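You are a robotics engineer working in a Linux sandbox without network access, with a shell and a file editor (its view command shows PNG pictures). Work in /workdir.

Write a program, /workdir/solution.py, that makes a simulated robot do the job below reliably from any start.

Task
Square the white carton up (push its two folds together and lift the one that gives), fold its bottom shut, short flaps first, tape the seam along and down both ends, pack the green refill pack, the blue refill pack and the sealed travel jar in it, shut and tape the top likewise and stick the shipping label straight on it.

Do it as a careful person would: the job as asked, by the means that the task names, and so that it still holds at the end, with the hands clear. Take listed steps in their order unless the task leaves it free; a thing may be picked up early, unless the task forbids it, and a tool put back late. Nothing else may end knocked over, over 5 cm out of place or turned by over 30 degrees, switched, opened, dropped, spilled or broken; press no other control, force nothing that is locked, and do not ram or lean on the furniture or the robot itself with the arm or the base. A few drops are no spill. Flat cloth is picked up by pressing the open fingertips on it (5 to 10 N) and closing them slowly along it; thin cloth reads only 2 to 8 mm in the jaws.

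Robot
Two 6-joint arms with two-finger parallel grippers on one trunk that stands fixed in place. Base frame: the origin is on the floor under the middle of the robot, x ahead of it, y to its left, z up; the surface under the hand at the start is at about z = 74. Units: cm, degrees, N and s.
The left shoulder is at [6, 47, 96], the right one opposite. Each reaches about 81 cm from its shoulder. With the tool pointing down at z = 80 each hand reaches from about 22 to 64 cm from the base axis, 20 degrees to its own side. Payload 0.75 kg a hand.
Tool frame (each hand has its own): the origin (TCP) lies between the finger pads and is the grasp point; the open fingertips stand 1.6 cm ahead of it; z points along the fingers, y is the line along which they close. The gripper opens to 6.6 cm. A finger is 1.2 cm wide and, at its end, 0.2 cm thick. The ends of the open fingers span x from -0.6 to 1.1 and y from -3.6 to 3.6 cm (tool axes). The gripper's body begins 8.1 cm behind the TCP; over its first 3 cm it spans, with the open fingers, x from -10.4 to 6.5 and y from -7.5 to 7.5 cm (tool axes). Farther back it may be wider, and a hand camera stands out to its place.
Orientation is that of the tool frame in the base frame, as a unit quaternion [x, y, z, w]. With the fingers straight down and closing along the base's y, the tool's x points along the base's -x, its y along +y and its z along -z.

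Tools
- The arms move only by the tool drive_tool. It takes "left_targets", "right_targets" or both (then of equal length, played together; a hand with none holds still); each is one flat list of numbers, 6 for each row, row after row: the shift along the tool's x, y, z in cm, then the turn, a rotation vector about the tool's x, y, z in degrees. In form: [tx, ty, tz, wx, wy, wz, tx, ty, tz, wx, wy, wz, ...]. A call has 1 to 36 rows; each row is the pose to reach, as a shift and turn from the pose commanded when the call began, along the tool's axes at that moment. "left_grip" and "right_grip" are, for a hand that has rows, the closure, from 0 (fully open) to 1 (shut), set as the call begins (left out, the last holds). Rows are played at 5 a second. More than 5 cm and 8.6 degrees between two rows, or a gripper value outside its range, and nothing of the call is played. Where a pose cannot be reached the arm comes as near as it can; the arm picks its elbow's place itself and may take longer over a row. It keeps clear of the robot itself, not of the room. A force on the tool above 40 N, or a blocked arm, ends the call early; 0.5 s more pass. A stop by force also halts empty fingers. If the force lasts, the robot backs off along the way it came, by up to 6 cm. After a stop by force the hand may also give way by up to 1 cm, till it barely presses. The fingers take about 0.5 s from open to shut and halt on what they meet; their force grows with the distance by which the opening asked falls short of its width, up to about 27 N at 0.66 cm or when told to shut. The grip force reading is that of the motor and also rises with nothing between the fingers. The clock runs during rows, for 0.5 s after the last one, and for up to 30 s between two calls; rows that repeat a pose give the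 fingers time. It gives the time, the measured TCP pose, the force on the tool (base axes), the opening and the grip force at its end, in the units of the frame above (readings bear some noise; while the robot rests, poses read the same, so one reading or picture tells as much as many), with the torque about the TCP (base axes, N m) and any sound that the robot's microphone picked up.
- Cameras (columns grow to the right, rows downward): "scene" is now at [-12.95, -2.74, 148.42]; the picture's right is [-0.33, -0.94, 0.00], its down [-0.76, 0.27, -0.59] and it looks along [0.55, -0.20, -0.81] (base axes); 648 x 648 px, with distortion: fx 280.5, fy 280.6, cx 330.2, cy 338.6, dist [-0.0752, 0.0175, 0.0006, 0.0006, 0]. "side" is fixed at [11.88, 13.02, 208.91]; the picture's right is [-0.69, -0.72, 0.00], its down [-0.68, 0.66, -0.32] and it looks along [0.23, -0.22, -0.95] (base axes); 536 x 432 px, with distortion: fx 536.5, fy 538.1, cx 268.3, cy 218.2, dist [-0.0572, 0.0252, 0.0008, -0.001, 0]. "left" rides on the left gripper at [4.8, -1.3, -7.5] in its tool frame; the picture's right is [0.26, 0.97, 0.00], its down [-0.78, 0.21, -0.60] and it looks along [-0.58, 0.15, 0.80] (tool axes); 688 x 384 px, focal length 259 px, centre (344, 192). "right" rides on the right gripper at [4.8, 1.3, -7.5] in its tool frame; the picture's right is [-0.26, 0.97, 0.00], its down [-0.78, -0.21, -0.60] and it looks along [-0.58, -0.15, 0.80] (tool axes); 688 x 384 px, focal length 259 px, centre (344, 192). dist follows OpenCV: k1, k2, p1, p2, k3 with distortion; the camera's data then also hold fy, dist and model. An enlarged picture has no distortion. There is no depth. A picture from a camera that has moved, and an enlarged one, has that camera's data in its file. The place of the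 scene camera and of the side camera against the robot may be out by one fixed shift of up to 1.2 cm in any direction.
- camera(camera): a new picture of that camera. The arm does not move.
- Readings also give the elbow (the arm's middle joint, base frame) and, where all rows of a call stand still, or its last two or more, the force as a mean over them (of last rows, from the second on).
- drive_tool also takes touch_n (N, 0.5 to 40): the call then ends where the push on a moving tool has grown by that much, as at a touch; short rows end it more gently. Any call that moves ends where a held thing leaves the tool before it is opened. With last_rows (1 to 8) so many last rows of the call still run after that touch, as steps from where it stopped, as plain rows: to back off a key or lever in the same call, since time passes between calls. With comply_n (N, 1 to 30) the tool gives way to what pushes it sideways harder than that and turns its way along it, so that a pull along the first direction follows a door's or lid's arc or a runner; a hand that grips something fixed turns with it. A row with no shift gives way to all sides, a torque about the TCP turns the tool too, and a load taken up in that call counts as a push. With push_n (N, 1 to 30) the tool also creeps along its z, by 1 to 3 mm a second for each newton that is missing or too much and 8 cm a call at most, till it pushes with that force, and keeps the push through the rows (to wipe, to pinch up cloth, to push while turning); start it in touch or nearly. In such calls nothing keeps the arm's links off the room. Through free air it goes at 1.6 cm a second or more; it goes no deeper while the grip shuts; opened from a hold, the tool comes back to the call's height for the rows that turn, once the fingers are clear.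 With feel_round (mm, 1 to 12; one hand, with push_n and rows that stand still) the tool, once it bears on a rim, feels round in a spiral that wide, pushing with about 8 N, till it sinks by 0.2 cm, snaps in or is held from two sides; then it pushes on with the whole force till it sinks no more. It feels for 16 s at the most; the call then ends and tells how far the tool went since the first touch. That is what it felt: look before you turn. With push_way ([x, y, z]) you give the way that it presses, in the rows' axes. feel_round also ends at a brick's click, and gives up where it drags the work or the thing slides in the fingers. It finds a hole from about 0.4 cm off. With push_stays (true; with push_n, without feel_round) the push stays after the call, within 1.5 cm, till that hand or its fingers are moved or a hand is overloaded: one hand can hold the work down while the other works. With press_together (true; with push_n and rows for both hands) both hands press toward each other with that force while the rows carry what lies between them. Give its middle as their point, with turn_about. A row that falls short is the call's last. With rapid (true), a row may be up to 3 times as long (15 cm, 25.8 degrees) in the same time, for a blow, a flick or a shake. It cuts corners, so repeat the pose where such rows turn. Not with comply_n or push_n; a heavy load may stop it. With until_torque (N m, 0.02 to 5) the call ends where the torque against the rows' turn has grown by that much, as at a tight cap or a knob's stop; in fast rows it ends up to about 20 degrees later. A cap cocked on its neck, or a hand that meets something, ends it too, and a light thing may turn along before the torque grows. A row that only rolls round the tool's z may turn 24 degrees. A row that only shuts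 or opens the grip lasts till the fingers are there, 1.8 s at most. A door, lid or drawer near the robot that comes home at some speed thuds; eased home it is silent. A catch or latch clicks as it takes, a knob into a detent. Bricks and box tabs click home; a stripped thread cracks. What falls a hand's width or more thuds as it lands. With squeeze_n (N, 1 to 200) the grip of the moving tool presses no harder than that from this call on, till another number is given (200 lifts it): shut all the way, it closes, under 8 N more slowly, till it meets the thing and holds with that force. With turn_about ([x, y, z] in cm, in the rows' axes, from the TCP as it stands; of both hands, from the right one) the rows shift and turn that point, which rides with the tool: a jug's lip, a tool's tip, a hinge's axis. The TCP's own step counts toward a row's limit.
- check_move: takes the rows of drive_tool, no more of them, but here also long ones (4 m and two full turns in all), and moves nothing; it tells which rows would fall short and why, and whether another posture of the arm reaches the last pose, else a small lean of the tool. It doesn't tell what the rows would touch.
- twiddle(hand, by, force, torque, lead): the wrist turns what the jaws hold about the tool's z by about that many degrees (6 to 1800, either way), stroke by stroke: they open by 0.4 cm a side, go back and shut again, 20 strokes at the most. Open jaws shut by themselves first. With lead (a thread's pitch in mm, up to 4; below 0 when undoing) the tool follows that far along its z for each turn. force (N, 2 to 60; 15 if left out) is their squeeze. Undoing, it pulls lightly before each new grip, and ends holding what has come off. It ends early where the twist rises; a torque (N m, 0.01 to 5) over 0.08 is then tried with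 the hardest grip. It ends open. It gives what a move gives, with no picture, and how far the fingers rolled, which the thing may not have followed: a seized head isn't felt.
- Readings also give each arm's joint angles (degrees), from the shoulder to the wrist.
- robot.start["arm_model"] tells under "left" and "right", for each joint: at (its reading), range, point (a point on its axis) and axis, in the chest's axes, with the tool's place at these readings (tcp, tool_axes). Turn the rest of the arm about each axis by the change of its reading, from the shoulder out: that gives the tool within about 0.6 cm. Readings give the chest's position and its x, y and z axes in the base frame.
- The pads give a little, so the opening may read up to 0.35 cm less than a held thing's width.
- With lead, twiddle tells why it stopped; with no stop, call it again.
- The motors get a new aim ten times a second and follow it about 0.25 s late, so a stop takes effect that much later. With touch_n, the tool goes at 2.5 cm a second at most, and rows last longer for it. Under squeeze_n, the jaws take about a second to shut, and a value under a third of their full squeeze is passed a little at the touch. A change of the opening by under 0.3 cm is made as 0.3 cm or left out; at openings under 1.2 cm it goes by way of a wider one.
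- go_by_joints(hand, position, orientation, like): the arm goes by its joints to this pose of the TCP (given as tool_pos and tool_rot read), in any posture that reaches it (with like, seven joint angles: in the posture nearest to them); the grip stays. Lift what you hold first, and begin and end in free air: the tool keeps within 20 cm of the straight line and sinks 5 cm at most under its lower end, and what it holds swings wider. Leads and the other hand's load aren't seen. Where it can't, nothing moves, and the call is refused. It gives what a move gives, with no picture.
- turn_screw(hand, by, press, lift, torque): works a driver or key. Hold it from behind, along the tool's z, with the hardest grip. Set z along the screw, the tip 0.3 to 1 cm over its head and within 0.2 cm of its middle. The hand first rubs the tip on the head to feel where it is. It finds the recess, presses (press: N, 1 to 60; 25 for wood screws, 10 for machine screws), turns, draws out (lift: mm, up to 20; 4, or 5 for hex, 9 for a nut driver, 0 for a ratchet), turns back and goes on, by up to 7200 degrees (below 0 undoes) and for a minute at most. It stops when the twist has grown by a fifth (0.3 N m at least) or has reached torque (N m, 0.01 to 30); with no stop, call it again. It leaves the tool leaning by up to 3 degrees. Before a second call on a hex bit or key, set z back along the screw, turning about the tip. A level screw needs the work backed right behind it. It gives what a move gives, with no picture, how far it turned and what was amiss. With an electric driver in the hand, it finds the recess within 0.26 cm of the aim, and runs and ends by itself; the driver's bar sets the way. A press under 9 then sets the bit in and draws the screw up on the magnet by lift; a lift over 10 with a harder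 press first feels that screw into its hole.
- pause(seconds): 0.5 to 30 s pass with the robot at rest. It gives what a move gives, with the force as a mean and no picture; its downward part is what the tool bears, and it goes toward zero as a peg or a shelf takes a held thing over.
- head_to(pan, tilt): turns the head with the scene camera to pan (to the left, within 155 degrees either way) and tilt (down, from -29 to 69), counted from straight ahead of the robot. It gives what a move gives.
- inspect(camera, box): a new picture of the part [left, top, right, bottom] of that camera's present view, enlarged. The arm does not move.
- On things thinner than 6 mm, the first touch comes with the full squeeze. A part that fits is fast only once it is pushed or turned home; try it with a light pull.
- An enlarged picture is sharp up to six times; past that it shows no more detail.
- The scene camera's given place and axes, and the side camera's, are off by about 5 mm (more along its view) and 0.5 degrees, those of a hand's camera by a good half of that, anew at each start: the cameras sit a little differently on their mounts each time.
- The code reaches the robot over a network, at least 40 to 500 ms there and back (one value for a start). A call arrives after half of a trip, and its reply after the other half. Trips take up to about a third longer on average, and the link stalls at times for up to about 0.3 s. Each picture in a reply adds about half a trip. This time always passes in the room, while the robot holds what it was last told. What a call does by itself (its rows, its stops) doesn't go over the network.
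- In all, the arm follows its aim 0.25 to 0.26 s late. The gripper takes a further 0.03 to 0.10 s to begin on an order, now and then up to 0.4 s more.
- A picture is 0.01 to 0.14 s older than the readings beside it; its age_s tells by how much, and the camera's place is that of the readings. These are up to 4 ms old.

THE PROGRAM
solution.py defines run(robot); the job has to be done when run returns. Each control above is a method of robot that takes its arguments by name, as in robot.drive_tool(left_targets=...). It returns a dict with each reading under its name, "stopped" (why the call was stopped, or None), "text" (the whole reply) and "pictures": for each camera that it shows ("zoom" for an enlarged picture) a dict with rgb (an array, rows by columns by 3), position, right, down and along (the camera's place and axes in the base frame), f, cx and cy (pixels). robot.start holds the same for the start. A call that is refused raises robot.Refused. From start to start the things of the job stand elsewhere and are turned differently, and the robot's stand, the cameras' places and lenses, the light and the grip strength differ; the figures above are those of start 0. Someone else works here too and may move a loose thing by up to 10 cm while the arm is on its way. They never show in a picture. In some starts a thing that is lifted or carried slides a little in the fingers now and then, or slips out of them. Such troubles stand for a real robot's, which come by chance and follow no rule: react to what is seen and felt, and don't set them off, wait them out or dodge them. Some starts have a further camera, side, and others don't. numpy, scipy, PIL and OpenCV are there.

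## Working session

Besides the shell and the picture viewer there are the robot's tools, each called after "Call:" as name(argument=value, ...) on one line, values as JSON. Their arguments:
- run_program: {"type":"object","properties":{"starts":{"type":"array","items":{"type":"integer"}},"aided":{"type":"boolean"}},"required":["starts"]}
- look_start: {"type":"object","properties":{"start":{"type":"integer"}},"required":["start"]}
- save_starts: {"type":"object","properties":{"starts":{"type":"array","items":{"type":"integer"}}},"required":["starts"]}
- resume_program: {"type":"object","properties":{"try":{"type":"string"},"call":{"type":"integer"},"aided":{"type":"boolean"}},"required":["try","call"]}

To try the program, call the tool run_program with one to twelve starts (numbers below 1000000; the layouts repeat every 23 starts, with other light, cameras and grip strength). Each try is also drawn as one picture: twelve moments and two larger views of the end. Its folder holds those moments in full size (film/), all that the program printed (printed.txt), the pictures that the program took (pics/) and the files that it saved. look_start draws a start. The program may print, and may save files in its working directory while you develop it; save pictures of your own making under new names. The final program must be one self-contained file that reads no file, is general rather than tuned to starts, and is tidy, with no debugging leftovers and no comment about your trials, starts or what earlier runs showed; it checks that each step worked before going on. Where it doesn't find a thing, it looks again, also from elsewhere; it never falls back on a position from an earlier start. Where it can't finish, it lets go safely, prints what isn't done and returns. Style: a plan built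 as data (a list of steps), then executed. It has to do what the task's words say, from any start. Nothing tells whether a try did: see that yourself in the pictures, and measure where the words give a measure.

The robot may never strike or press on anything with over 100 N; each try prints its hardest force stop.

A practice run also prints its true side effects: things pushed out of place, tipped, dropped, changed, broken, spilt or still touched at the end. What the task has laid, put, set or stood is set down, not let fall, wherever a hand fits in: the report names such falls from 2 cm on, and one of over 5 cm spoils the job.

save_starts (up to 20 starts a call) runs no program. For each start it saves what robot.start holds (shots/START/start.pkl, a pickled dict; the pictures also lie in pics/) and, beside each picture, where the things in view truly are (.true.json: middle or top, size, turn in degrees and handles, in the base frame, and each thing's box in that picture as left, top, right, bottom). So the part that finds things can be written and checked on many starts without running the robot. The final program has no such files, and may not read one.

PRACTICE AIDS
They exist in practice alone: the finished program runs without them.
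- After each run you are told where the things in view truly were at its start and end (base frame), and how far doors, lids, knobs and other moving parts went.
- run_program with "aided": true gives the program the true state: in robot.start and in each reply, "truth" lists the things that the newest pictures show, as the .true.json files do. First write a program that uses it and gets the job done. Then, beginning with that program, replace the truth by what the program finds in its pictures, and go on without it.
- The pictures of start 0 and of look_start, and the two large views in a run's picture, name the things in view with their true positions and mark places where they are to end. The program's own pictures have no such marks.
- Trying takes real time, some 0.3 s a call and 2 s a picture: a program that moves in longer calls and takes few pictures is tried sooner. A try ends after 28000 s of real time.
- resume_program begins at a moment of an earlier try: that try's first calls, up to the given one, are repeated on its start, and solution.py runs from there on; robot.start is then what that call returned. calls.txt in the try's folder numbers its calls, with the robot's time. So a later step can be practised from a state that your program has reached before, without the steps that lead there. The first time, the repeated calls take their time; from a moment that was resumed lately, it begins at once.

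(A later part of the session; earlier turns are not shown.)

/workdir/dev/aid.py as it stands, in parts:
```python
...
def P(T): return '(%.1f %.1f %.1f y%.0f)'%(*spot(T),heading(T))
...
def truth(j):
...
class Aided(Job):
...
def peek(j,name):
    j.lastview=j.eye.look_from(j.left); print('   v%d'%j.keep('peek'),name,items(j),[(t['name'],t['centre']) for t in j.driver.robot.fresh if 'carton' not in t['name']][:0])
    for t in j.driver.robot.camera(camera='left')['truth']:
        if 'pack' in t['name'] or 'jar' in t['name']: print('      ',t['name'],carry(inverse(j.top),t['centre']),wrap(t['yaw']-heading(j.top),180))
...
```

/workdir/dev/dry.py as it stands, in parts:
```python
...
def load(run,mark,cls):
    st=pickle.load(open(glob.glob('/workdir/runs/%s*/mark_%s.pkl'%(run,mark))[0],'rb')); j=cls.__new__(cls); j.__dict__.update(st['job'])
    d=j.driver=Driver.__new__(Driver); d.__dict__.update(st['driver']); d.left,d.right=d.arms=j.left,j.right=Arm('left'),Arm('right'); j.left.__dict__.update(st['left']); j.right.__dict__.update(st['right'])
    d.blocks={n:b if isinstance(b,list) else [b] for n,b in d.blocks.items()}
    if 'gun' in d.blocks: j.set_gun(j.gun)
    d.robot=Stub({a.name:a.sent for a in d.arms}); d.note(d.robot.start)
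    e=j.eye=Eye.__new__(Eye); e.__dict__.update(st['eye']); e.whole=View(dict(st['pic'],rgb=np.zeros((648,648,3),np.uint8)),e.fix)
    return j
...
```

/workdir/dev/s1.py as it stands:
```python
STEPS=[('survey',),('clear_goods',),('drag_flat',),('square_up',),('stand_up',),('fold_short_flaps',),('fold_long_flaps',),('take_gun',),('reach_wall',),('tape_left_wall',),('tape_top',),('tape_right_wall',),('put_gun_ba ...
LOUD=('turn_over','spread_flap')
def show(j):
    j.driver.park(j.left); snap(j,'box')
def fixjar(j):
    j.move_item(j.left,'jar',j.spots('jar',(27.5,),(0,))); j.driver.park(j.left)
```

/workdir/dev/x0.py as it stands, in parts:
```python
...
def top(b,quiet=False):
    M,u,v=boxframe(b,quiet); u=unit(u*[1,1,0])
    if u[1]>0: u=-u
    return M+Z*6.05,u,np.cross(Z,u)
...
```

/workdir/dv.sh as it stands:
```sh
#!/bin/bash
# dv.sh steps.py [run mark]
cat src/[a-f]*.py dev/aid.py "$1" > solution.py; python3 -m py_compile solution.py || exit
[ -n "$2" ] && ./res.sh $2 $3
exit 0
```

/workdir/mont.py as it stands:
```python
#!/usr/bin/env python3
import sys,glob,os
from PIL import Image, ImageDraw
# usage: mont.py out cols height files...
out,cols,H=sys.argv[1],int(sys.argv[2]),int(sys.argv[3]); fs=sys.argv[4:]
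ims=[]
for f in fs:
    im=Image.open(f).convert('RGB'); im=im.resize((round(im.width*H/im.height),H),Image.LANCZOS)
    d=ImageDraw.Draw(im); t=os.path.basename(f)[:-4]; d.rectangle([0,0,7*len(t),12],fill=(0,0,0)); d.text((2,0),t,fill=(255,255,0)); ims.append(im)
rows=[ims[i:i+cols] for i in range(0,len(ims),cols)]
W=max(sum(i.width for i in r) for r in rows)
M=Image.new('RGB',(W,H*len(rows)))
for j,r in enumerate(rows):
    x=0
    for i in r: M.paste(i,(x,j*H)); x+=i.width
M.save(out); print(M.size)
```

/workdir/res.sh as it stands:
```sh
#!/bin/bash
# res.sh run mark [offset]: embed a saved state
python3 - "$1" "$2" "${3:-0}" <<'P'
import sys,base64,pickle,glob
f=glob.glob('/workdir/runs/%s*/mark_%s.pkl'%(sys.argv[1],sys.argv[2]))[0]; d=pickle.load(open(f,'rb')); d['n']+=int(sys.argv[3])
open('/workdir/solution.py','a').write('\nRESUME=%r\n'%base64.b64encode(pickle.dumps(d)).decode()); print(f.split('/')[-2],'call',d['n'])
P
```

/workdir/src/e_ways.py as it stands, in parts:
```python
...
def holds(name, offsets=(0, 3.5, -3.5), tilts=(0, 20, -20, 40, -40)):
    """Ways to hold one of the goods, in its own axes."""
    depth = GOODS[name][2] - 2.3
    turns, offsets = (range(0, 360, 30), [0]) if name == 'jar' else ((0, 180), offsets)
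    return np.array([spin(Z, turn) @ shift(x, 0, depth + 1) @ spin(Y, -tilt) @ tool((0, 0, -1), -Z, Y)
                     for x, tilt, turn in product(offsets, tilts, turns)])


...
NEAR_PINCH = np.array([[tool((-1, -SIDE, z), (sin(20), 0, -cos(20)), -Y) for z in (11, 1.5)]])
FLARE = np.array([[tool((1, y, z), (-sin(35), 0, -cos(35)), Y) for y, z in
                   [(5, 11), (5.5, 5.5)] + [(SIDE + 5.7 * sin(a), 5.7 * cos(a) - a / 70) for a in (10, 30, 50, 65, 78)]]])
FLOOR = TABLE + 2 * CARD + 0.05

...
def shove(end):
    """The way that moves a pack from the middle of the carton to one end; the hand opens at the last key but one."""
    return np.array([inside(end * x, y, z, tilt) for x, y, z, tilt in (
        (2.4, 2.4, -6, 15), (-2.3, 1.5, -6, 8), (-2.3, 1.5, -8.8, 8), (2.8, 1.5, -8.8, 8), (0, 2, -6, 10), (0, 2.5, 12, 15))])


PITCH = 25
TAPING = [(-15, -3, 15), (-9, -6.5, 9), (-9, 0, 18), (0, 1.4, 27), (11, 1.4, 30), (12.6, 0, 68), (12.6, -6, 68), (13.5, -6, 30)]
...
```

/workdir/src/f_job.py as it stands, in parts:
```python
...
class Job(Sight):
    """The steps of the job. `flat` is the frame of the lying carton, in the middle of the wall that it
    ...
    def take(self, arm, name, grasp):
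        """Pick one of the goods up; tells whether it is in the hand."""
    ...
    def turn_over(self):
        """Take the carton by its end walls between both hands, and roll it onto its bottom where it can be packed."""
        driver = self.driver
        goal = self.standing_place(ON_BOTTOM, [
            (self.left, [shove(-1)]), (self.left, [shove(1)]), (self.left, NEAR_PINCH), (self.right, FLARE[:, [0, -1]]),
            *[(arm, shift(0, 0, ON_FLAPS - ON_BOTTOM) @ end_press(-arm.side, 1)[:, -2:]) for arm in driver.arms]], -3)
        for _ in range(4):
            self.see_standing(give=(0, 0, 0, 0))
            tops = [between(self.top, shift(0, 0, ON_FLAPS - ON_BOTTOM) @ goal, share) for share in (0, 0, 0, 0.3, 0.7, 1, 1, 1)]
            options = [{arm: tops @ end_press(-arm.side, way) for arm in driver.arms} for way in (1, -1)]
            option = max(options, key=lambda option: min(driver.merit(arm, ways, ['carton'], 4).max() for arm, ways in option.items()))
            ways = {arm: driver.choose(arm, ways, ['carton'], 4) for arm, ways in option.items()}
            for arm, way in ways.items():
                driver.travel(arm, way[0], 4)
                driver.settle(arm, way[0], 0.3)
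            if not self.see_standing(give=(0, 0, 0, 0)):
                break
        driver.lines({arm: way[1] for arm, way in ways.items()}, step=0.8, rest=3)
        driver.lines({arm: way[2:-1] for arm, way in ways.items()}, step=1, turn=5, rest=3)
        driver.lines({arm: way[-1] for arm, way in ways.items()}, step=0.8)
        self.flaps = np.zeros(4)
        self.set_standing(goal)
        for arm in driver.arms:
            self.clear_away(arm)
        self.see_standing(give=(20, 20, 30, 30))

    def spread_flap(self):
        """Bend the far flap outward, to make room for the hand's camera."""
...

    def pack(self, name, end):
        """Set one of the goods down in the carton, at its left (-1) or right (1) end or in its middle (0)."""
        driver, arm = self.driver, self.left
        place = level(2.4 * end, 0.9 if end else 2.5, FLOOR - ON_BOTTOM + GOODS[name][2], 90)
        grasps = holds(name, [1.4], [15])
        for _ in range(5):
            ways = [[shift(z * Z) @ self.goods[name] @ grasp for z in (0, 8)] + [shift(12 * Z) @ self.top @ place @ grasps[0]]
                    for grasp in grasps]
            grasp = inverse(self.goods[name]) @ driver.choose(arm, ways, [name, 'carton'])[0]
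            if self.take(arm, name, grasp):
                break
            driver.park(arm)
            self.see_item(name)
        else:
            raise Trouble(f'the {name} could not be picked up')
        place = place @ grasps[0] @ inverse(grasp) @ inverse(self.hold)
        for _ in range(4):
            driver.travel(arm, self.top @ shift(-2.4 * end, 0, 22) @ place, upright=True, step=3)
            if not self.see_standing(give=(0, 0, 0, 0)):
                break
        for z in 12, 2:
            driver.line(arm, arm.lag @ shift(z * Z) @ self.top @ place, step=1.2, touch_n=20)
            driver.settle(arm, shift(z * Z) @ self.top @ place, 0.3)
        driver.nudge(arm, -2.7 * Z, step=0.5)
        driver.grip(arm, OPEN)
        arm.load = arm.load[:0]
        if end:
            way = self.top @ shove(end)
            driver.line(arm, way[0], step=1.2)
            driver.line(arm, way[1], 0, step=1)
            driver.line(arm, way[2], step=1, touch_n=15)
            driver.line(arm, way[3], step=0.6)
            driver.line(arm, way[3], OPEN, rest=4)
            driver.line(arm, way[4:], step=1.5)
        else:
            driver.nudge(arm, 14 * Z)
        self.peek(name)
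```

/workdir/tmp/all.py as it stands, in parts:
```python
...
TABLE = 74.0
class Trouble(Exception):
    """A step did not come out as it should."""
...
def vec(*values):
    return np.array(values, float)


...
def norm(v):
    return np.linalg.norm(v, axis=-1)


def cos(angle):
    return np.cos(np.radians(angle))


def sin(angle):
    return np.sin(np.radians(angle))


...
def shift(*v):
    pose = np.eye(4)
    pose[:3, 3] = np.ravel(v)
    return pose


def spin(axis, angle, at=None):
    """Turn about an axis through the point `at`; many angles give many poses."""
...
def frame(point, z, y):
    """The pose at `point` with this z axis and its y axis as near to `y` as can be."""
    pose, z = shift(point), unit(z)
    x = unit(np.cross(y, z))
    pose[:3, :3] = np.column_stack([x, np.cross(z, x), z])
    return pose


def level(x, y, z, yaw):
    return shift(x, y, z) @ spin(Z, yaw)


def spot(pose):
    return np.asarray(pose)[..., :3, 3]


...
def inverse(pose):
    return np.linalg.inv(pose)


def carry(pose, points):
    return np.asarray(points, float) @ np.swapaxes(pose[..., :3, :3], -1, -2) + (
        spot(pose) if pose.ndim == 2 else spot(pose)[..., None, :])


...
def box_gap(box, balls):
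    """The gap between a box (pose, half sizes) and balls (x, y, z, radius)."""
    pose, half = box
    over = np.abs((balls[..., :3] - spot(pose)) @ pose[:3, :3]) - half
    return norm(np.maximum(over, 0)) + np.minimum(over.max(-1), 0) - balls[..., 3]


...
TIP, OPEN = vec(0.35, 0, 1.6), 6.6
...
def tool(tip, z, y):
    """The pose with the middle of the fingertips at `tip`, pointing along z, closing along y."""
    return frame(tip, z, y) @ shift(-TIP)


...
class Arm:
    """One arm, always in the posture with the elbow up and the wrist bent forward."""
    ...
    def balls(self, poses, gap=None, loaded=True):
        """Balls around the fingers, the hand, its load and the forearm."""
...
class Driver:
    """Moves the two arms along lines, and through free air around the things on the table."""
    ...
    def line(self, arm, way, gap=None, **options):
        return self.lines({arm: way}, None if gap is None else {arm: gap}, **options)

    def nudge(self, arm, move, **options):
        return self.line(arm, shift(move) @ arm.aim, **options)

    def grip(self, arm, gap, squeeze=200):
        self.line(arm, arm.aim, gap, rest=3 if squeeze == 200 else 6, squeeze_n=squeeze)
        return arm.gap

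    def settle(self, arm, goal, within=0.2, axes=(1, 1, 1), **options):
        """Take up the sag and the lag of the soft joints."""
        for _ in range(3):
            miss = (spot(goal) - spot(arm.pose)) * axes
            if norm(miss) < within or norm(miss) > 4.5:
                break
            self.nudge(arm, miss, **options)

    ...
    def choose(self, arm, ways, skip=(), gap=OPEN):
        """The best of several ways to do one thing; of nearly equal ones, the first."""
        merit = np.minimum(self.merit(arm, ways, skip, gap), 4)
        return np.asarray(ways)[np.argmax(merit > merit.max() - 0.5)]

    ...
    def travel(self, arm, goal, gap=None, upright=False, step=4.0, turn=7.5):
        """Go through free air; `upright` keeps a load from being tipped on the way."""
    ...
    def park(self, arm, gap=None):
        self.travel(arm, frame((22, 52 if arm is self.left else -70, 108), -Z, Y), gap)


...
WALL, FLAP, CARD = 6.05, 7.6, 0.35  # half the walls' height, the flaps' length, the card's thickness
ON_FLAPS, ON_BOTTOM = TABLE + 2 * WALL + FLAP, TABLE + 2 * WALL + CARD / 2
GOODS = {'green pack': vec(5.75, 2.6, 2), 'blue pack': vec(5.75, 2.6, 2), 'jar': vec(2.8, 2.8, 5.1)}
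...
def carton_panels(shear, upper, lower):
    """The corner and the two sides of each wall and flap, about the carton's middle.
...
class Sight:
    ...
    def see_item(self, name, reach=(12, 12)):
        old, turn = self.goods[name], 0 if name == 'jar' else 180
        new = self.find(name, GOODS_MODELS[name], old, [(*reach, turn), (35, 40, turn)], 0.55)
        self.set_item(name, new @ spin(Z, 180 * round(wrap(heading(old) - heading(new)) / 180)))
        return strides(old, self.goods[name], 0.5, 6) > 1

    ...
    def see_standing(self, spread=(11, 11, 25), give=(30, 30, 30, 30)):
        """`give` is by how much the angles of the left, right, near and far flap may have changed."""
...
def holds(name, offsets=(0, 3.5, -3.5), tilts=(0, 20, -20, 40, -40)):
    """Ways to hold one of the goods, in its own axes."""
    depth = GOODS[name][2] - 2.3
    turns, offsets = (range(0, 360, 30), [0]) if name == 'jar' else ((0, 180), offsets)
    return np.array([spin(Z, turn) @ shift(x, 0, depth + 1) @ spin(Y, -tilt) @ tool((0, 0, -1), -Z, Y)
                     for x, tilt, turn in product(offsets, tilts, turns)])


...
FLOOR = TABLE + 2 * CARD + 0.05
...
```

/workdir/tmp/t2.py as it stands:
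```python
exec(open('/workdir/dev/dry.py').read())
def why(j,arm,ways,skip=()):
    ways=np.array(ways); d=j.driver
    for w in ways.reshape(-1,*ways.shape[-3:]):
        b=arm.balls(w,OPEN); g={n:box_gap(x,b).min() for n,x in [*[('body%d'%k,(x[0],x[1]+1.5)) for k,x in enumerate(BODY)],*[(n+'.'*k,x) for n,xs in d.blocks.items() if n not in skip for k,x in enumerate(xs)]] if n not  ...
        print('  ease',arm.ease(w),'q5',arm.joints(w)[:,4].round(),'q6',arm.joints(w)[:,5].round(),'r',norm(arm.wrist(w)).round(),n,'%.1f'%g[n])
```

Call:
resume_program(try="runs/116_start12", call=331, aided=true)

```text
start 12: the program ran to its end; ended at 962 s after 137 calls; force stops 1, the hardest at 42 N; side effects: none; picture: runs/120_start12/film.png
truly, at the start (base frame, cm): white carton middle [40.0, -12.5, 74.2], turned -90.0 degrees; refill pack middle [26.2, 9.2, 76.0], turned 78.0 degrees; white carton inside top [34.5, -12.5, 81.8], turned -90.0 degrees; refill pack middle [37.0, 10.0, 76.0], turned -93.0 degrees; sealed travel jar middle [27.2, 27.3, 79.1], turned 106.0 degrees; shipping label middle [50.0, 14.0, 81.5], turned -90.0 degrees; white carton left bottom flap middle [30.5, -9.0, 74.8], turned to 0.0 degrees (shut 90.0, open 0.0); white carton left wall middle [40.0, -9.0, 74.8], turned to 2.0 degrees (shut 90.0, open 0.0); white carton front bottom flap middle [30.1, -12.5, 74.2], turned to 0.0 degrees (shut 90.0, open 0.0); white carton left top flap middle [49.5, -9.0, 74.8], turned to 0.0 degrees (shut 90.0, open 0.0); white carton front top flap middle [49.9, -12.5, 74.2], turned to 0.0 degrees (shut 90.0, open 0.0); white carton back bottom flap middle [30.1, -27.5, 75.1], turned to 0.0 degrees (shut 90.0, open 0.0); white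 carton back wall middle [40.0, -27.5, 75.1], turned to 178.0 degrees (shut 90.0, open 0.0); white carton back top flap middle [49.9, -27.5, 75.1], turned to 0.0 degrees (shut 90.0, open 0.0); label feeder middle [52.6, 14.0, 77.7], turned -90.0 degrees
truly, at the end (base frame, cm): white carton middle [44.9, 6.6, 80.2], turned -71.0 degrees; refill pack middle [38.3, 3.2, 76.4], turned 20.0 degrees; refill pack middle [38.9, 4.8, 80.4], turned -161.0 degrees; sealed travel jar middle [42.3, -0.4, 86.2], turned 123.0 degrees; shipping label middle [50.0, 14.0, 81.5], turned -90.0 degrees; blue tape gun middle [40.8, -53.1, 76.9], turned 12.0 degrees; white carton left top flap middle [34.0, 14.5, 89.7], turned to 0.9 degrees (shut 90.0, open 0.0)
truly, parts that move: white carton left bottom flap turns from 90 (shut) to 0 (open) degrees: 0 at the start, 0 to 107.6 on the way, 91.2 at the end; white carton left wall turns from 90 (shut) to 0 (open) degrees: 2 at the start, 2 to 89.8 on the way, 89.8 at the end; white carton front bottom flap turns from 90 (shut) to 0 (open) degrees: 0 at the start, 0 to 91.4 on the way, 90.1 at the end; white carton left top flap turns from 90 (shut) to 0 (open) degrees: 0 at the start, 0 to 1 on the way, 0.9 at the end; white carton front top flap turns from 90 (shut) to 0 (open) degrees: 0 at the start, -78.1 to 1.8 on the way, -39.2 at the end; white carton back bottom flap turns from 90 (shut) to 0 (open) degrees: 0 at the start, 0 to 91.4 on the way, 90 at the end; white carton back wall turns from 90 (shut) to 0 (open) degrees: 178 at the start, 90.2 to 178 on the way, 90.2 at the end; white carton back top flap turns from 90 (shut) to 0 (open) degrees: 0 at the start, -0.3 to 2.7 on the way, -0.3 at the end
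ip [-1.2 -7.7  9.8] err [-0.2 -0.  -1.2] F [ 1.2  0.6 -6. ] w 5.0 
   v39 top (32.9 2.1 86.3 y-89) sh 90 [  3.  -1.  -1. -31.] q 0.53 true (33.2 2.0 y-90) z 86.2 tilt 0 sh 90 btf=0 ftf=-39 ltf=0 rtf=0
     [378] r tip [ 72.1 -11.5  20. ] err [ 0.1  0.3 -0.1] F [6.8 4.8 3.3] w 0.0 
#16 spread_flap done: call 378 t=797 cpu 4 margin 2.5
   v40 hand green pack (60.3 37.7 76.0 y-0) -> (60.8 38.0 76.0 y0) q 0.92
   v41 top (32.9 2.1 86.3 y-90) sh 90 [  3.  -1.  -1. -31.] q 0.44 true (33.2 2.0 y-90) z 86.2 tilt 0 sh 90 btf=0 ftf=-39 ltf=0 rtf=0
   v42 green pack [-2.  -0.  -9.9] y-89 t0 || box [-2.7  0.1 -0. ] y1 t0 btf=0 ftf=-39 []
       refill pack [-2.  -0.  -9.9] -89.04574644718906
       refill pack [-35.5  10.4 -10.3] -89.04574644718905
       sealed travel jar [-25.1  27.1  -7.2] 15.95425355281094
#17 pack done: call 407 t=853 cpu 4 margin 2.5
   v43 hand blue pack (42.5 37.5 76.0 y2) -> (43.3 37.8 76.0 y1) q 0.68
   v44 top (32.7 5.0 86.3 y-90) sh 90 [  3.  -1.  -1. -31.] q 0.50 true (33.0 4.8 y-89) z 86.2 tilt 0 sh 90 btf=0 ftf=-39 ltf=0 rtf=0
   v45 top (32.7 4.9 86.3 y-89) sh 90 [  3.  -1.  -1. -31.] q 0.48 true (33.0 4.8 y-89) z 86.2 tilt 0 sh 90 btf=0 ftf=-39 ltf=0 rtf=0
   [429 drive_tool] row 4 (left hand): F at 42 N (the readings are from after the stop); t []
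   [435 drive_tool]  ["left hand out of reach, approached as far as the arm can: row 1 (row 1: the arm can't take that pose from this"]
   v46 blue pack [ 0.4  0.7 -5.9] y-90 t0 | [ 1.9  0.  -9.9] y-90 t0 || box [ 1.   0.1 -0. ] y-0 t0 btf=0 ftf=-39 []
       refill pack [ 1.9  0.  -9.9] -89.97352158508733
       refill pack [ 0.4  0.7 -5.9] -89.97352158508733
       sealed travel jar [-21.9  27.6  -7.2] 15.026478414912674
#18 pack done: call 440 t=912 cpu 4 margin 2.5
   v47 hand jar (60.1 27.5 79.1 y0) -> (60.0 27.5 79.1 y0) q 0.89
   v48 top (37.2 4.1 86.3 y-70) sh 90 [  3.  -1.  -1. -31.] q 0.45 true (37.6 4.0 y-71) z 86.2 tilt 0 sh 90 btf=0 ftf=-39 ltf=0 rtf=0
   v49 top (37.2 4.1 86.3 y-70) sh 90 [  3.  -1.  -1. -31.] q 0.47 true (37.6 4.0 y-71) z 86.2 tilt 0 sh 90 btf=0 ftf=-39 ltf=0 rtf=0
   v50 jar [ 1.2  0.7 -9.9] y-90 t0 | [ 6.   3.3 -0.1] y13 t39 | [-0.1  1.8 -5.9] y89 t0 || box [ 0.2  0.4 -0. ] y-0 t0 btf=0 ftf=-39 []
       refill pack [ 1.2  0.7 -9.9] -89.70270473620928
       refill pack [-0.1  1.8 -5.9] 89.29729526379072
       sealed travel jar [ 6.   3.3 -0.1] 13.297295263790716
#19 pack done: call 465 t=954 cpu 4 margin 2.5
#20 show done: call 468 t=961 cpu 0 margin 2.5
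```

```bash
cd /workdir; cat > tmp/t3.py <<'EOF'
exec(open('/workdir/tmp/t2.py').read())
arm=Arm('left')
def gaps(pose,flare,gap=6.6):
    b=arm.balls(pose,gap)[:-5]; P_=carton_panels(np.array(90.),np.array([0,0,0,-flare]),np.full(4,90)); out=[]
    for k in (0,1,3,4,6,7,9,10):
        c,a,e=P_[k]; c=c-WALL*Z; box=(frame(c+a/2+e/2,np.cross(a,e),e),vec(norm(a)/2,norm(e)/2,.17)); out.append(box_gap(box,b).min())
    return np.array(out).reshape(4,2).min(1)
for lean in 20,25,30:
  for u in 5.8,6.4:
    for tilt,off in (15,1.4),(19,1.8),(22,2.2):
        h=2.6*sin(lean)+2*cos(lean); pack=shift(u,0.9,FLOOR-ON_BOTTOM+h)@spin(Y,-lean)@spin(Z,90); hand=pack@holds('blue pack',[off],[tilt])[0]
        print(lean,u,tilt,np.min([gaps(shift(0,0,up)@hand,39) for up in (0,3,6,9,12)],0),'inner %.1f'%(u-2.6*cos(lean)+2*sin(lean)))
EOF
python3 tmp/t3.py; grep -A22 '#14' runs/120_start12/printed.txt | cut -c1-170; python3 mont.py tmp/m.png 2 300 runs/120_start12/v042_peek.png runs/120_start12/v050_peek.png runs/120_start12/v041_top.png runs/120_start12/v039_top.png
```

```text
20 5.8 15 [5.6 0.6 1.5 0.7] inner 4.0
20 5.8 19 [5.7 0.5 0.7 1.4] inner 4.0
20 5.8 22 [ 5.7  0.5 -0.   1.8] inner 4.0
20 6.4 15 [ 6.2 -0.   1.5  0.7] inner 4.6
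20 6.4 19 [ 6.3 -0.1  0.7  1.4] inner 4.6
20 6.4 22 [ 6.3 -0.1 -0.   1.8] inner 4.6
25 5.8 15 [4.6 1.2 1.4 0.5] inner 4.3
25 5.8 19 [4.6 1.1 0.4 1.2] inner 4.3
25 5.8 22 [ 4.7  1.1 -0.3  1.6] inner 4.3
25 6.4 15 [5.1 0.6 1.4 0.5] inner 4.9
25 6.4 19 [5.2 0.5 0.4 1.2] inner 4.9
25 6.4 22 [ 5.3  0.5 -0.3  1.6] inner 4.9
30 5.8 15 [2.8 1.7 1.1 0.2] inner 4.5
30 5.8 19 [2.9 1.7 0.1 0.9] inner 4.5
30 5.8 22 [ 3.   1.7 -0.6  1.3] inner 4.5
30 6.4 15 [3.4 1.1 1.1 0.2] inner 5.1
30 6.4 19 [3.5 1.1 0.1 0.9] inner 5.1
30 6.4 22 [ 3.6  1.1 -0.6  1.3] inner 5.1
#14 fixjar done: call 344 t=704 cpu 2 margin 2.4
   v35 top (30.5 -12.6 93.7 y-95) sh 90 [98. 98. 88. 92.] q 0.47 
     [348] l tip [-14.3  -0.1  -8.9] err [-0.1 -0.1  0.1] F [-4.1 -4.5  4.9] w 4.0 
     [349] r tip [14.3  0.5 -9.1] err [ 0.1  0.5 -0. ] F [0.6 3.5 2. ] w 4.0 
     [350] r tip [14.1  0.  -9.1] err [ 0.1  0.5 -0. ] F [1.2 3.6 2.6] w 4.0 
   v36 top (30.5 -12.6 93.7 y-95) sh 90 [98. 98. 88. 92.] q 0.50 true (30.9 -12.5 y-95) z 93.6 tilt 0 sh 90 bbf=91 fbf=91 lbf=107 rbf=107
     [354] l tip [-11.7   2.1  -9. ] err [-1.8  2.   0. ] F [-19.5  -7.3   7.9] w 4.0 r tip [11.2  1.1 -9.2] err [ 1.3  1.  -0.1] F [17.5 -3.6 -0.1] w 4.0 
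     [356] l tip [-25.9   0.4 -10.8] err [-1.4  1.  -0.1] F [-15.1  -6.3   7.7] w 4.0 r tip [ -3.2   3.3 -10.5] err [1.6 2.2 0.1] F [17.9 -2.4  9.3] w 4.0 
     [357] l tip [-28.6  -1.  -10.4] err [ 0.1  0.1 -0.6] F [ 0.8  3.5 -9.6] w 4.0 r tip [ -0.6   1.4 -10.5] err [-0.1  0.  -0.7] F [ -4.1   3.8 -10.7] w 4.0 
     [358] l tip [-14.1   0.1   3.3] err [ 0.1  0.1 -0.4] F [ 2.   4.7 -9.2] w 4.0 
     [359] l tip [-49.9 -10.4  19.8] err [ 0.1 -0.1 -0.3] F [ 0.   1.2 -4.6] w 4.0 
     [360] r tip [14.2  0.1  3.2] err [-0.   0.1 -0.4] F [-2.5  4.2 -8.6] w 4.0 
     [361] r tip [ 71.9 -10.3  19.8] err [-0.1  0.1 -0.3] F [-0.3  0.9 -6. ] w 4.0 
   v37 top (32.6 2.0 86.3 y-90) sh 90 [ 3. -1. -1.  1.] q 0.54 
#15 turn_over done: call 364 t=755 cpu 7 margin 2.5
     [365] l tip [-1.3 -7.9 10.9] err [-0.3 -0.2 -0.1] F [-9.1 -4.3 -1.7] w 5.0 
     [366] r tip [ 1.2  4.8 10.7] err [ 0.2 -0.2 -0.3] F [ 8.1 -8.4 -1.6] w 0.0 
   v38 top (32.6 2.0 86.3 y-90) sh 90 [ 3. -1.  1. 19.] q 0.51 true (32.9 1.9 y-90) z 86.2 tilt 0 sh 90 btf=1 ftf=0 ltf=1 rtf=0
     [370] l tip [-0.8 -7.6  1.9] err [0.2 0.  0.4] F [ 1.  -0.3  4.6] w 5.0 
     [371] l tip [-0.8 -7.6  1.7] err [0.1 0.  0.2] F [-0.4  0.5  4.5] w 0.2 
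     [372] r tip [-0.7 11.4  1.1] err [-1.6 -1.9  1. ] F [  6.1 -11.7   8.7] w 0.0 
     [373] r tip [1.2 8.7 8.5] err [ 0.2 -0.  -1.9] F [-1.9  2.3 -5.7] w 0.0 
     [374] l tip [-1.2 -7.7  9.8] err [-0.2 -0.  -1.2] F [ 1.2  0.6 -6. ] w 5.0 
(1076, 600)
```

View /workdir/tmp/m.png

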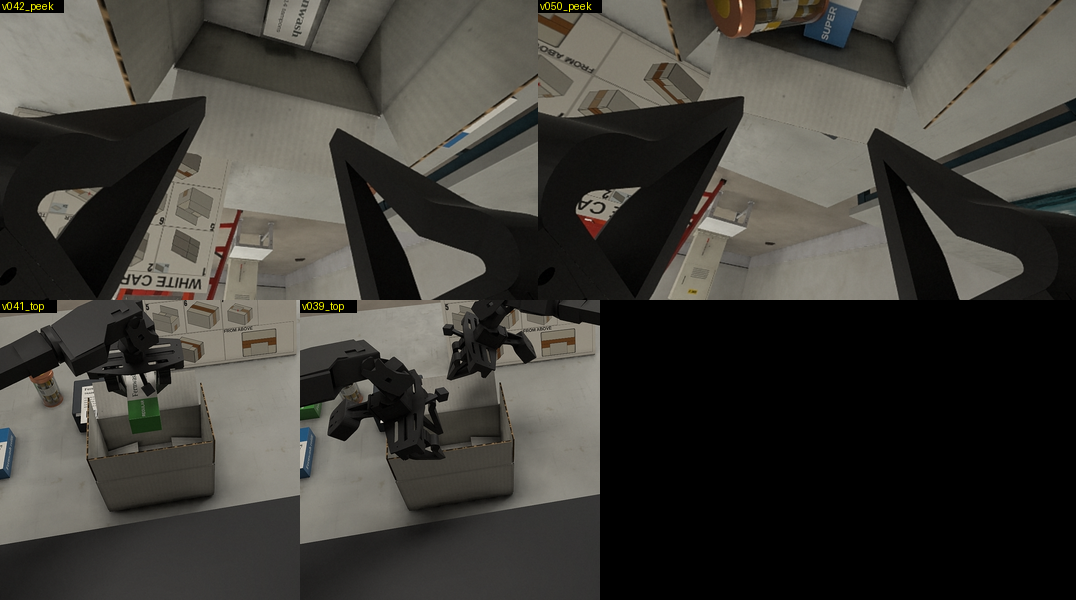

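```bash
cd /workdir; python3 - <<'EOF'
p='src/e_ways.py'; s=open(p).read()
a=s.index("FLOOR = TABLE"); b=s.index("PITCH = 25")
s=s[:a]+'''PEEK = tool((-3, 0, 11), (sin(20), -sin(12), -1), -X)


def packed(name, end, above=0.0):
    """Where one of the goods is let go: a pack leans, so that the hand's rail stays inside the carton."""
    _, width, height = GOODS[name]
    if not end:
        return level(0, 2.2, height - 11.95 + above, 90)
    return shift(5.8 * end, 0.9, width * sin(25) + height * cos(25) - 11.55 + above) @ spin(Y, -25 * end) @ spin(Z, 90)


def packing_holds(name):
    return holds(name, [1.7], [17])


'''+s[b:]
s=s.replace("(10, 30, 50, 65, 78)","(10, 30, 50, 68, 84)").replace("depth = GOODS[name][2] - 2.3","depth = GOODS[name][2] - 2.2")
open(p,'w').write(s)
p='src/f_job.py'; s=open(p).read()
s=s.replace("(self.left, [shove(-1)]), (self.left, [shove(1)]), (self.left, NEAR_PINCH), (self.right, FLARE[:, [0, -1]]),",
"""(self.left, [[packed(name, end, z) @ packing_holds(name)[0] for name, end, z in (
                ('blue pack', -1, 0), ('blue pack', -1, 12), ('jar', 0, 22), ('blue pack', 1, 0))]]),
            (self.left, NEAR_PINCH), (self.right, FLARE[:, [0, -1]]),""")
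a=s.index("    def pack(self")
s=s[:a]+'''    def pack(self, name, end):
        """Set one of the goods down in the carton, at its left (-1) or right (1) end or in its middle (0)."""
        driver, arm = self.driver, self.left
        grasps = packing_holds(name)
        for _ in range(5):
            ways = [[shift(z * Z) @ self.goods[name] @ grasp for z in (0, 8)] + [self.top @ packed(name, end, 12) @ grasps[0]]
                    for grasp in grasps]
            grasp = inverse(self.goods[name]) @ driver.choose(arm, ways, [name, 'carton'])[0]
            if self.take(arm, name, grasp):
                break
            driver.park(arm)
            self.see_item(name)
        else:
            raise Trouble(f'the {name} could not be picked up')
        place = packed(name, end) @ grasps[0] @ inverse(grasp) @ inverse(self.hold)
        for _ in range(4):
            driver.travel(arm, self.top @ shift(4 * min(end, 0), 0, 22) @ place, upright=True, step=3)
            if not self.see_standing(give=(0, 0, 0, 0)):
                break
        for z in 17, 11, 3:
            driver.line(arm, arm.lag @ shift(z * Z) @ self.top @ place, step=1.2, touch_n=20)
            driver.settle(arm, shift(z * Z) @ self.top @ place, 0.3)
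        driver.nudge(arm, -3.4 * Z, step=0.5)
        driver.grip(arm, OPEN)
        arm.load = arm.load[:0]
        driver.line(arm, [shift(z * Z) @ self.top @ place for z in (4, 14)], step=1.5)
        driver.line(arm, self.top @ [shift(4 * min(end, 0), 0, 19) @ place, PEEK])
        self.peek(name)
'''
open(p,'w').write(s)
EOF
cat > tmp/t3.py <<'EOF'
exec(open('/workdir/tmp/t2.py').read())
j=load('120',14,Dry)
j.turn_over(); print(P(j.top),j.margin)
why(j,j.left,[[j.top@PEEK]],['carton']); why(j,j.right,j.top@FLARE,['carton']); 
j.spread_flap()
for a in ('green pack',-1),('blue pack',1),('jar',0): j.pack(*a)
print(j.driver.robot.t)
EOF
python3 tmp/t3.py; sed -i "s/^LOUD=.*/LOUD=()/" dev/s1.py; ./dv.sh dev/s1.py 120 15
```

```text
(32.0 5.0 86.3 y-90) 2.5
  ease [9.9] q5 [75.] q6 [-43.] r [49.] body0 18.9
  ease [6.3 7.6 5.6 4.6 3.9 3.6 3.6] q5 [55. 48. 52. 53. 54. 53. 52.] q6 [131. 125. 125. 123. 122. 121. 119.] r [53. 51. 53. 54. 55. 55. 55.] feeder 5.8
166.4
120_start12 call 364
```

Call:
resume_program(try="runs/120_start12", call=364, aided=true)

```text
start 12: the program ran to its end; ended at 1009 s after 126 calls; force stops 0; side effects: sealed travel jar was let fall 4 cm into its place; picture: runs/121_start12/film.png
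truly, at the start (base frame, cm): white carton middle [40.0, -12.5, 74.2], turned -90.0 degrees; refill pack middle [26.2, 9.2, 76.0], turned 78.0 degrees; white carton inside top [34.5, -12.5, 81.8], turned -90.0 degrees; refill pack middle [37.0, 10.0, 76.0], turned -93.0 degrees; sealed travel jar middle [27.2, 27.3, 79.1], turned 106.0 degrees; shipping label middle [50.0, 14.0, 81.5], turned -90.0 degrees; white carton left bottom flap middle [30.5, -9.0, 74.8], turned to 0.0 degrees (shut 90.0, open 0.0); white carton left wall middle [40.0, -9.0, 74.8], turned to 2.0 degrees (shut 90.0, open 0.0); white carton front bottom flap middle [30.1, -12.5, 74.2], turned to 0.0 degrees (shut 90.0, open 0.0); white carton left top flap middle [49.5, -9.0, 74.8], turned to 0.0 degrees (shut 90.0, open 0.0); white carton front top flap middle [49.9, -12.5, 74.2], turned to 0.0 degrees (shut 90.0, open 0.0); white carton back bottom flap middle [30.1, -27.5, 75.1], turned to 0.0 degrees (shut 90.0, open 0.0); white carton back wall middle [40.0, -27.5, 75.1], turned to 178.0 degrees (shut 90.0, open 0.0); white carton back top flap middle [49.9, -27.5, 75.1], turned to 0.0 degrees (shut 90.0, open 0.0); label feeder middle [52.6, 14.0, 77.7], turned -90.0 degrees
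truly, at the end (base frame, cm): white carton middle [41.5, 2.1, 80.2], turned -90.0 degrees; refill pack middle [34.4, 8.7, 76.8], turned -3.0 degrees; white carton inside top [33.8, 2.1, 74.8], turned -90.0 degrees; refill pack middle [34.8, -4.0, 76.8], turned -173.0 degrees; sealed travel jar middle [35.9, 3.7, 80.4], turned 110.0 degrees; shipping label middle [50.0, 14.0, 81.5], turned -90.0 degrees; blue tape gun middle [40.8, -53.1, 76.9], turned 12.0 degrees; white carton left top flap middle [33.8, 13.2, 89.7], turned to 0.9 degrees (shut 90.0, open 0.0)
truly, parts that move: white carton left bottom flap turns from 90 (shut) to 0 (open) degrees: 0 at the start, 0 to 107.6 on the way, 90.5 at the end; white carton left wall turns from 90 (shut) to 0 (open) degrees: 2 at the start, 2 to 89.8 on the way, 89.8 at the end; white carton front bottom flap turns from 90 (shut) to 0 (open) degrees: 0 at the start, 0 to 91.4 on the way, 90.4 at the end; white carton left top flap turns from 90 (shut) to 0 (open) degrees: 0 at the start, 0 to 1 on the way, 0.9 at the end; white carton front top flap turns from 90 (shut) to 0 (open) degrees: 0 at the start, -96.4 to 1.8 on the way, -52.8 at the end; white carton back bottom flap turns from 90 (shut) to 0 (open) degrees: 0 at the start, 0 to 91.4 on the way, 90.4 at the end; white carton back wall turns from 90 (shut) to 0 (open) degrees: 178 at the start, 90.2 to 178 on the way, 90.2 at the end; white carton back top flap turns from 90 (shut) to 0 (open) degrees: 0 at the start, -0.4 to 2.7 on the way, 0.1 at the end
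op (32.5 2.0 86.3 y-90) sh 90 [ 3. -1. -0. 12.] q 0.57 true (32.9 1.9 y-90) z 86.2 tilt 0 sh 90 btf=1 ftf=0 ltf=1 rtf=0
   v39 top (33.3 2.2 86.3 y-90) sh 90 [  3.  -1.  -2. -27.] q 0.53 true (33.5 2.1 y-90) z 86.2 tilt 0 sh 90 btf=0 ftf=-44 ltf=0 rtf=0
   v40 top (33.3 2.2 86.3 y-90) sh 90 [  3.  -1.  -0. -33.] q 0.52 true (33.5 2.1 y-90) z 86.2 tilt 0 sh 90 btf=0 ftf=-44 ltf=0 rtf=0
   v41 top (33.5 2.2 86.3 y-90) sh 90 [ 3. -1. -1. 12.] q 0.48 true (33.8 2.2 y-90) z 86.2 tilt 0 sh 90 btf=0 ftf=-49 ltf=0 rtf=0
   v42 top (33.2 2.1 86.3 y-89) sh 90 [ 3. -1.  0. 18.] q 0.51 true (33.8 2.2 y-90) z 86.2 tilt 0 sh 90 btf=0 ftf=-49 ltf=0 rtf=0
   v43 top (33.5 2.2 86.3 y-90) sh 90 [  3.  -1.  -1. -46.] q 0.51 true (33.8 2.1 y-90) z 86.2 tilt 0 sh 90 btf=0 ftf=-52 ltf=0 rtf=0
#16 spread_flap done: call 404 t=852 cpu 13 margin 2.5
   v44 hand green pack (60.3 37.7 76.0 y-0) -> (60.8 38.0 76.0 y0) q 0.91
   v45 top (33.5 2.1 86.3 y-89) sh 90 [  3.  -1.  -1. -46.] q 0.44 true (33.8 2.1 y-90) z 86.2 tilt 0 sh 90 btf=0 ftf=-52 ltf=0 rtf=0
   v46 green pack [-6.5  1.  -9.3] y85 t3 || box [ 0.   0.3 -0. ] y-1 t0 btf=0 ftf=-52 []
       refill pack [-6.5  1.  -9.3] 85.4537701255719
       refill pack [-35.5  10.1 -10.3] -89.54622987442811
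       sealed travel jar [-24.9  26.7  -7.2] 15.453770125571907
#17 pack done: call 431 t=903 cpu 4 margin 2.5
   v47 hand blue pack (42.5 37.5 76.0 y2) -> (43.3 37.9 76.0 y1) q 0.69
   v48 top (33.6 2.1 86.3 y-90) sh 90 [  3.  -1.  -1. -46.] q 0.47 true (33.8 2.1 y-90) z 86.2 tilt 0 sh 90 btf=0 ftf=-52 ltf=0 rtf=0
   v49 blue pack [ 6.1  1.2 -9.4] y-82 t1 | [-6.4  0.8 -9.4] y86 t2 || box [ 0.   0.2 -0. ] y0 t0 btf=0 ftf=-52 []
       refill pack [-6.4  0.8 -9.4] 86.01777413455955
       refill pack [ 6.1  1.2 -9.4] -81.98222586544044
       sealed travel jar [-25.2  26.4  -7.2] 16.017774134559545
#18 pack done: call 459 t=953 cpu 3 margin 2.5
   v50 hand jar (60.1 27.5 79.1 y0) -> (60.0 27.4 79.1 y0) q 0.90
   v51 top (33.4 2.1 86.3 y-90) sh 90 [  3.  -1.  -1. -46.] q 0.49 true (33.8 2.1 y-90) z 86.2 tilt 0 sh 90 btf=0 ftf=-52 ltf=0 rtf=0
   v52 jar [ 6.1  1.4 -9.5] y-83 t1 | [-1.6  2.5 -5.9] y20 t61 | [-6.6  1.  -9.5] y87 t1 || box [ 0.   0.4 -0. ] y-0 t0 btf=0 ftf=-52 []
       refill pack [-6.6  1.  -9.5] 86.62330759343064
       refill pack [ 6.1  1.4 -9.5] -83.37669240656935
       sealed travel jar [-1.6  2.5 -5.9] 19.62330759343064
#19 pack done: call 487 t=1002 cpu 3 margin 2.5
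#20 show done: call 490 t=1008 cpu 0 margin 2.5
```

```bash
cd /workdir; ls runs/121_start12/film; tail -32 runs/121_start12/calls.txt | cut -c1-60 | paste - - - -; python3 mont.py tmp/m.png 3 300 runs/121_start12/v046_peek.png runs/121_start12/v049_peek.png runs/121_start12/v052_peek.png runs/121_start12/v040_top.png runs/121_start12/v051_top.png runs/121_start12/v053_box.png
```

```text
00_676s.png
01_713s.png
02_769s.png
03_791s.png
04_797s.png
05_824s.png
06_846s.png
07_904s.png
08_925s.png
09_954s.png
10_1003s.png
11_1009s.png
459 955.1 s camera	460 958.3 s drive_tool	461 958.6 s camera	462 961.3 s drive_tool
463 962.5 s drive_tool	464 964.5 s drive_tool	465 966.3 s drive_tool	466 968.3 s drive_tool
467 973.0 s drive_tool	468 973.3 s inspect	469 974.9 s camera	470 975.4 s camera
471 977.9 s drive_tool	472 979.1 s drive_tool	473 980.3 s drive_tool	474 981.5 s drive_tool
475 983.6 s drive_tool	476 985.0 s drive_tool	477 986.1 s drive_tool	478 990.3 s drive_tool
479 991.5 s drive_tool	480 993.9 s drive_tool	481 995.7 s drive_tool	482 998.9 s drive_tool
483 1001.7 s drive_tool	484 1002.0 s camera	485 1002.6 s camera	486 1003.0 s camera
487 1003.5 s camera	488 1007.5 s drive_tool	489 1008.5 s go_by_joints	490 1008.8 s inspect
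(1614, 600)
```

View /workdir/tmp/m.png

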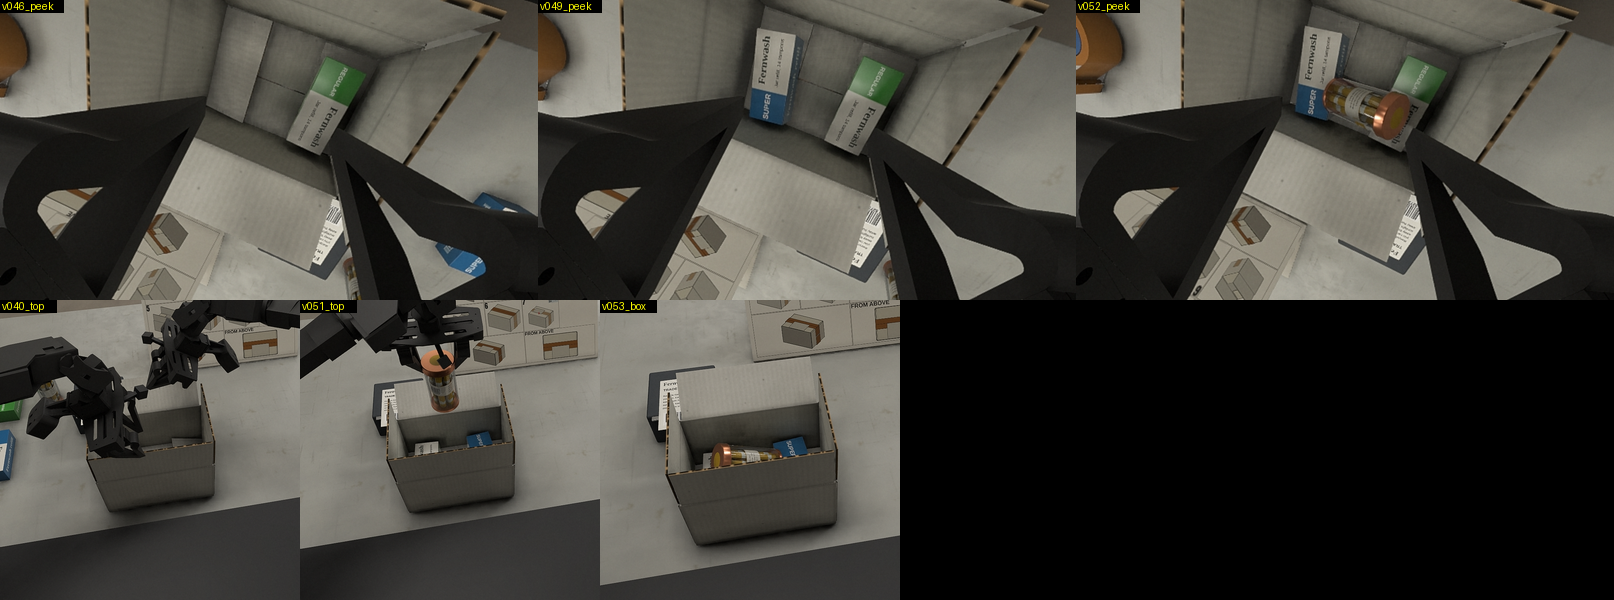

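```bash
cd /workdir; cat > dev/e54.py <<'EOF'
STEPS=[('x',)]*18+[('pack','jar',0)]
_p2=Driver.play
def play2(d,paths,*a,**k):
    r=_p2(d,paths,*a,**k); j=d.j; T=truth(j); t=T.get('sealed travel jar')
    print('  [%d] tip'%d.robot.n,carry(inverse(j.top)@j.left.pose,TIP),'err',(spot(j.left.pose)-spot(j.left.aim))@j.top[:3,:3],'F',j.left.force,'w',j.left.gap,*(('jar',carry(inverse(j.top),t['centre']),'t',t['tilt'],'in hand',carry(inverse(j.left.pose),t['centre'])) if t else ()))
    return r
Driver.play=play2
_pk=Job.pack
def pk(j,*a): j.driver.j=j; _pk(j,*a); del j.driver.j
Aided.pack=pk
EOF
./dv.sh dev/e54.py 121 18
```

```text
121_start12 call 459
```

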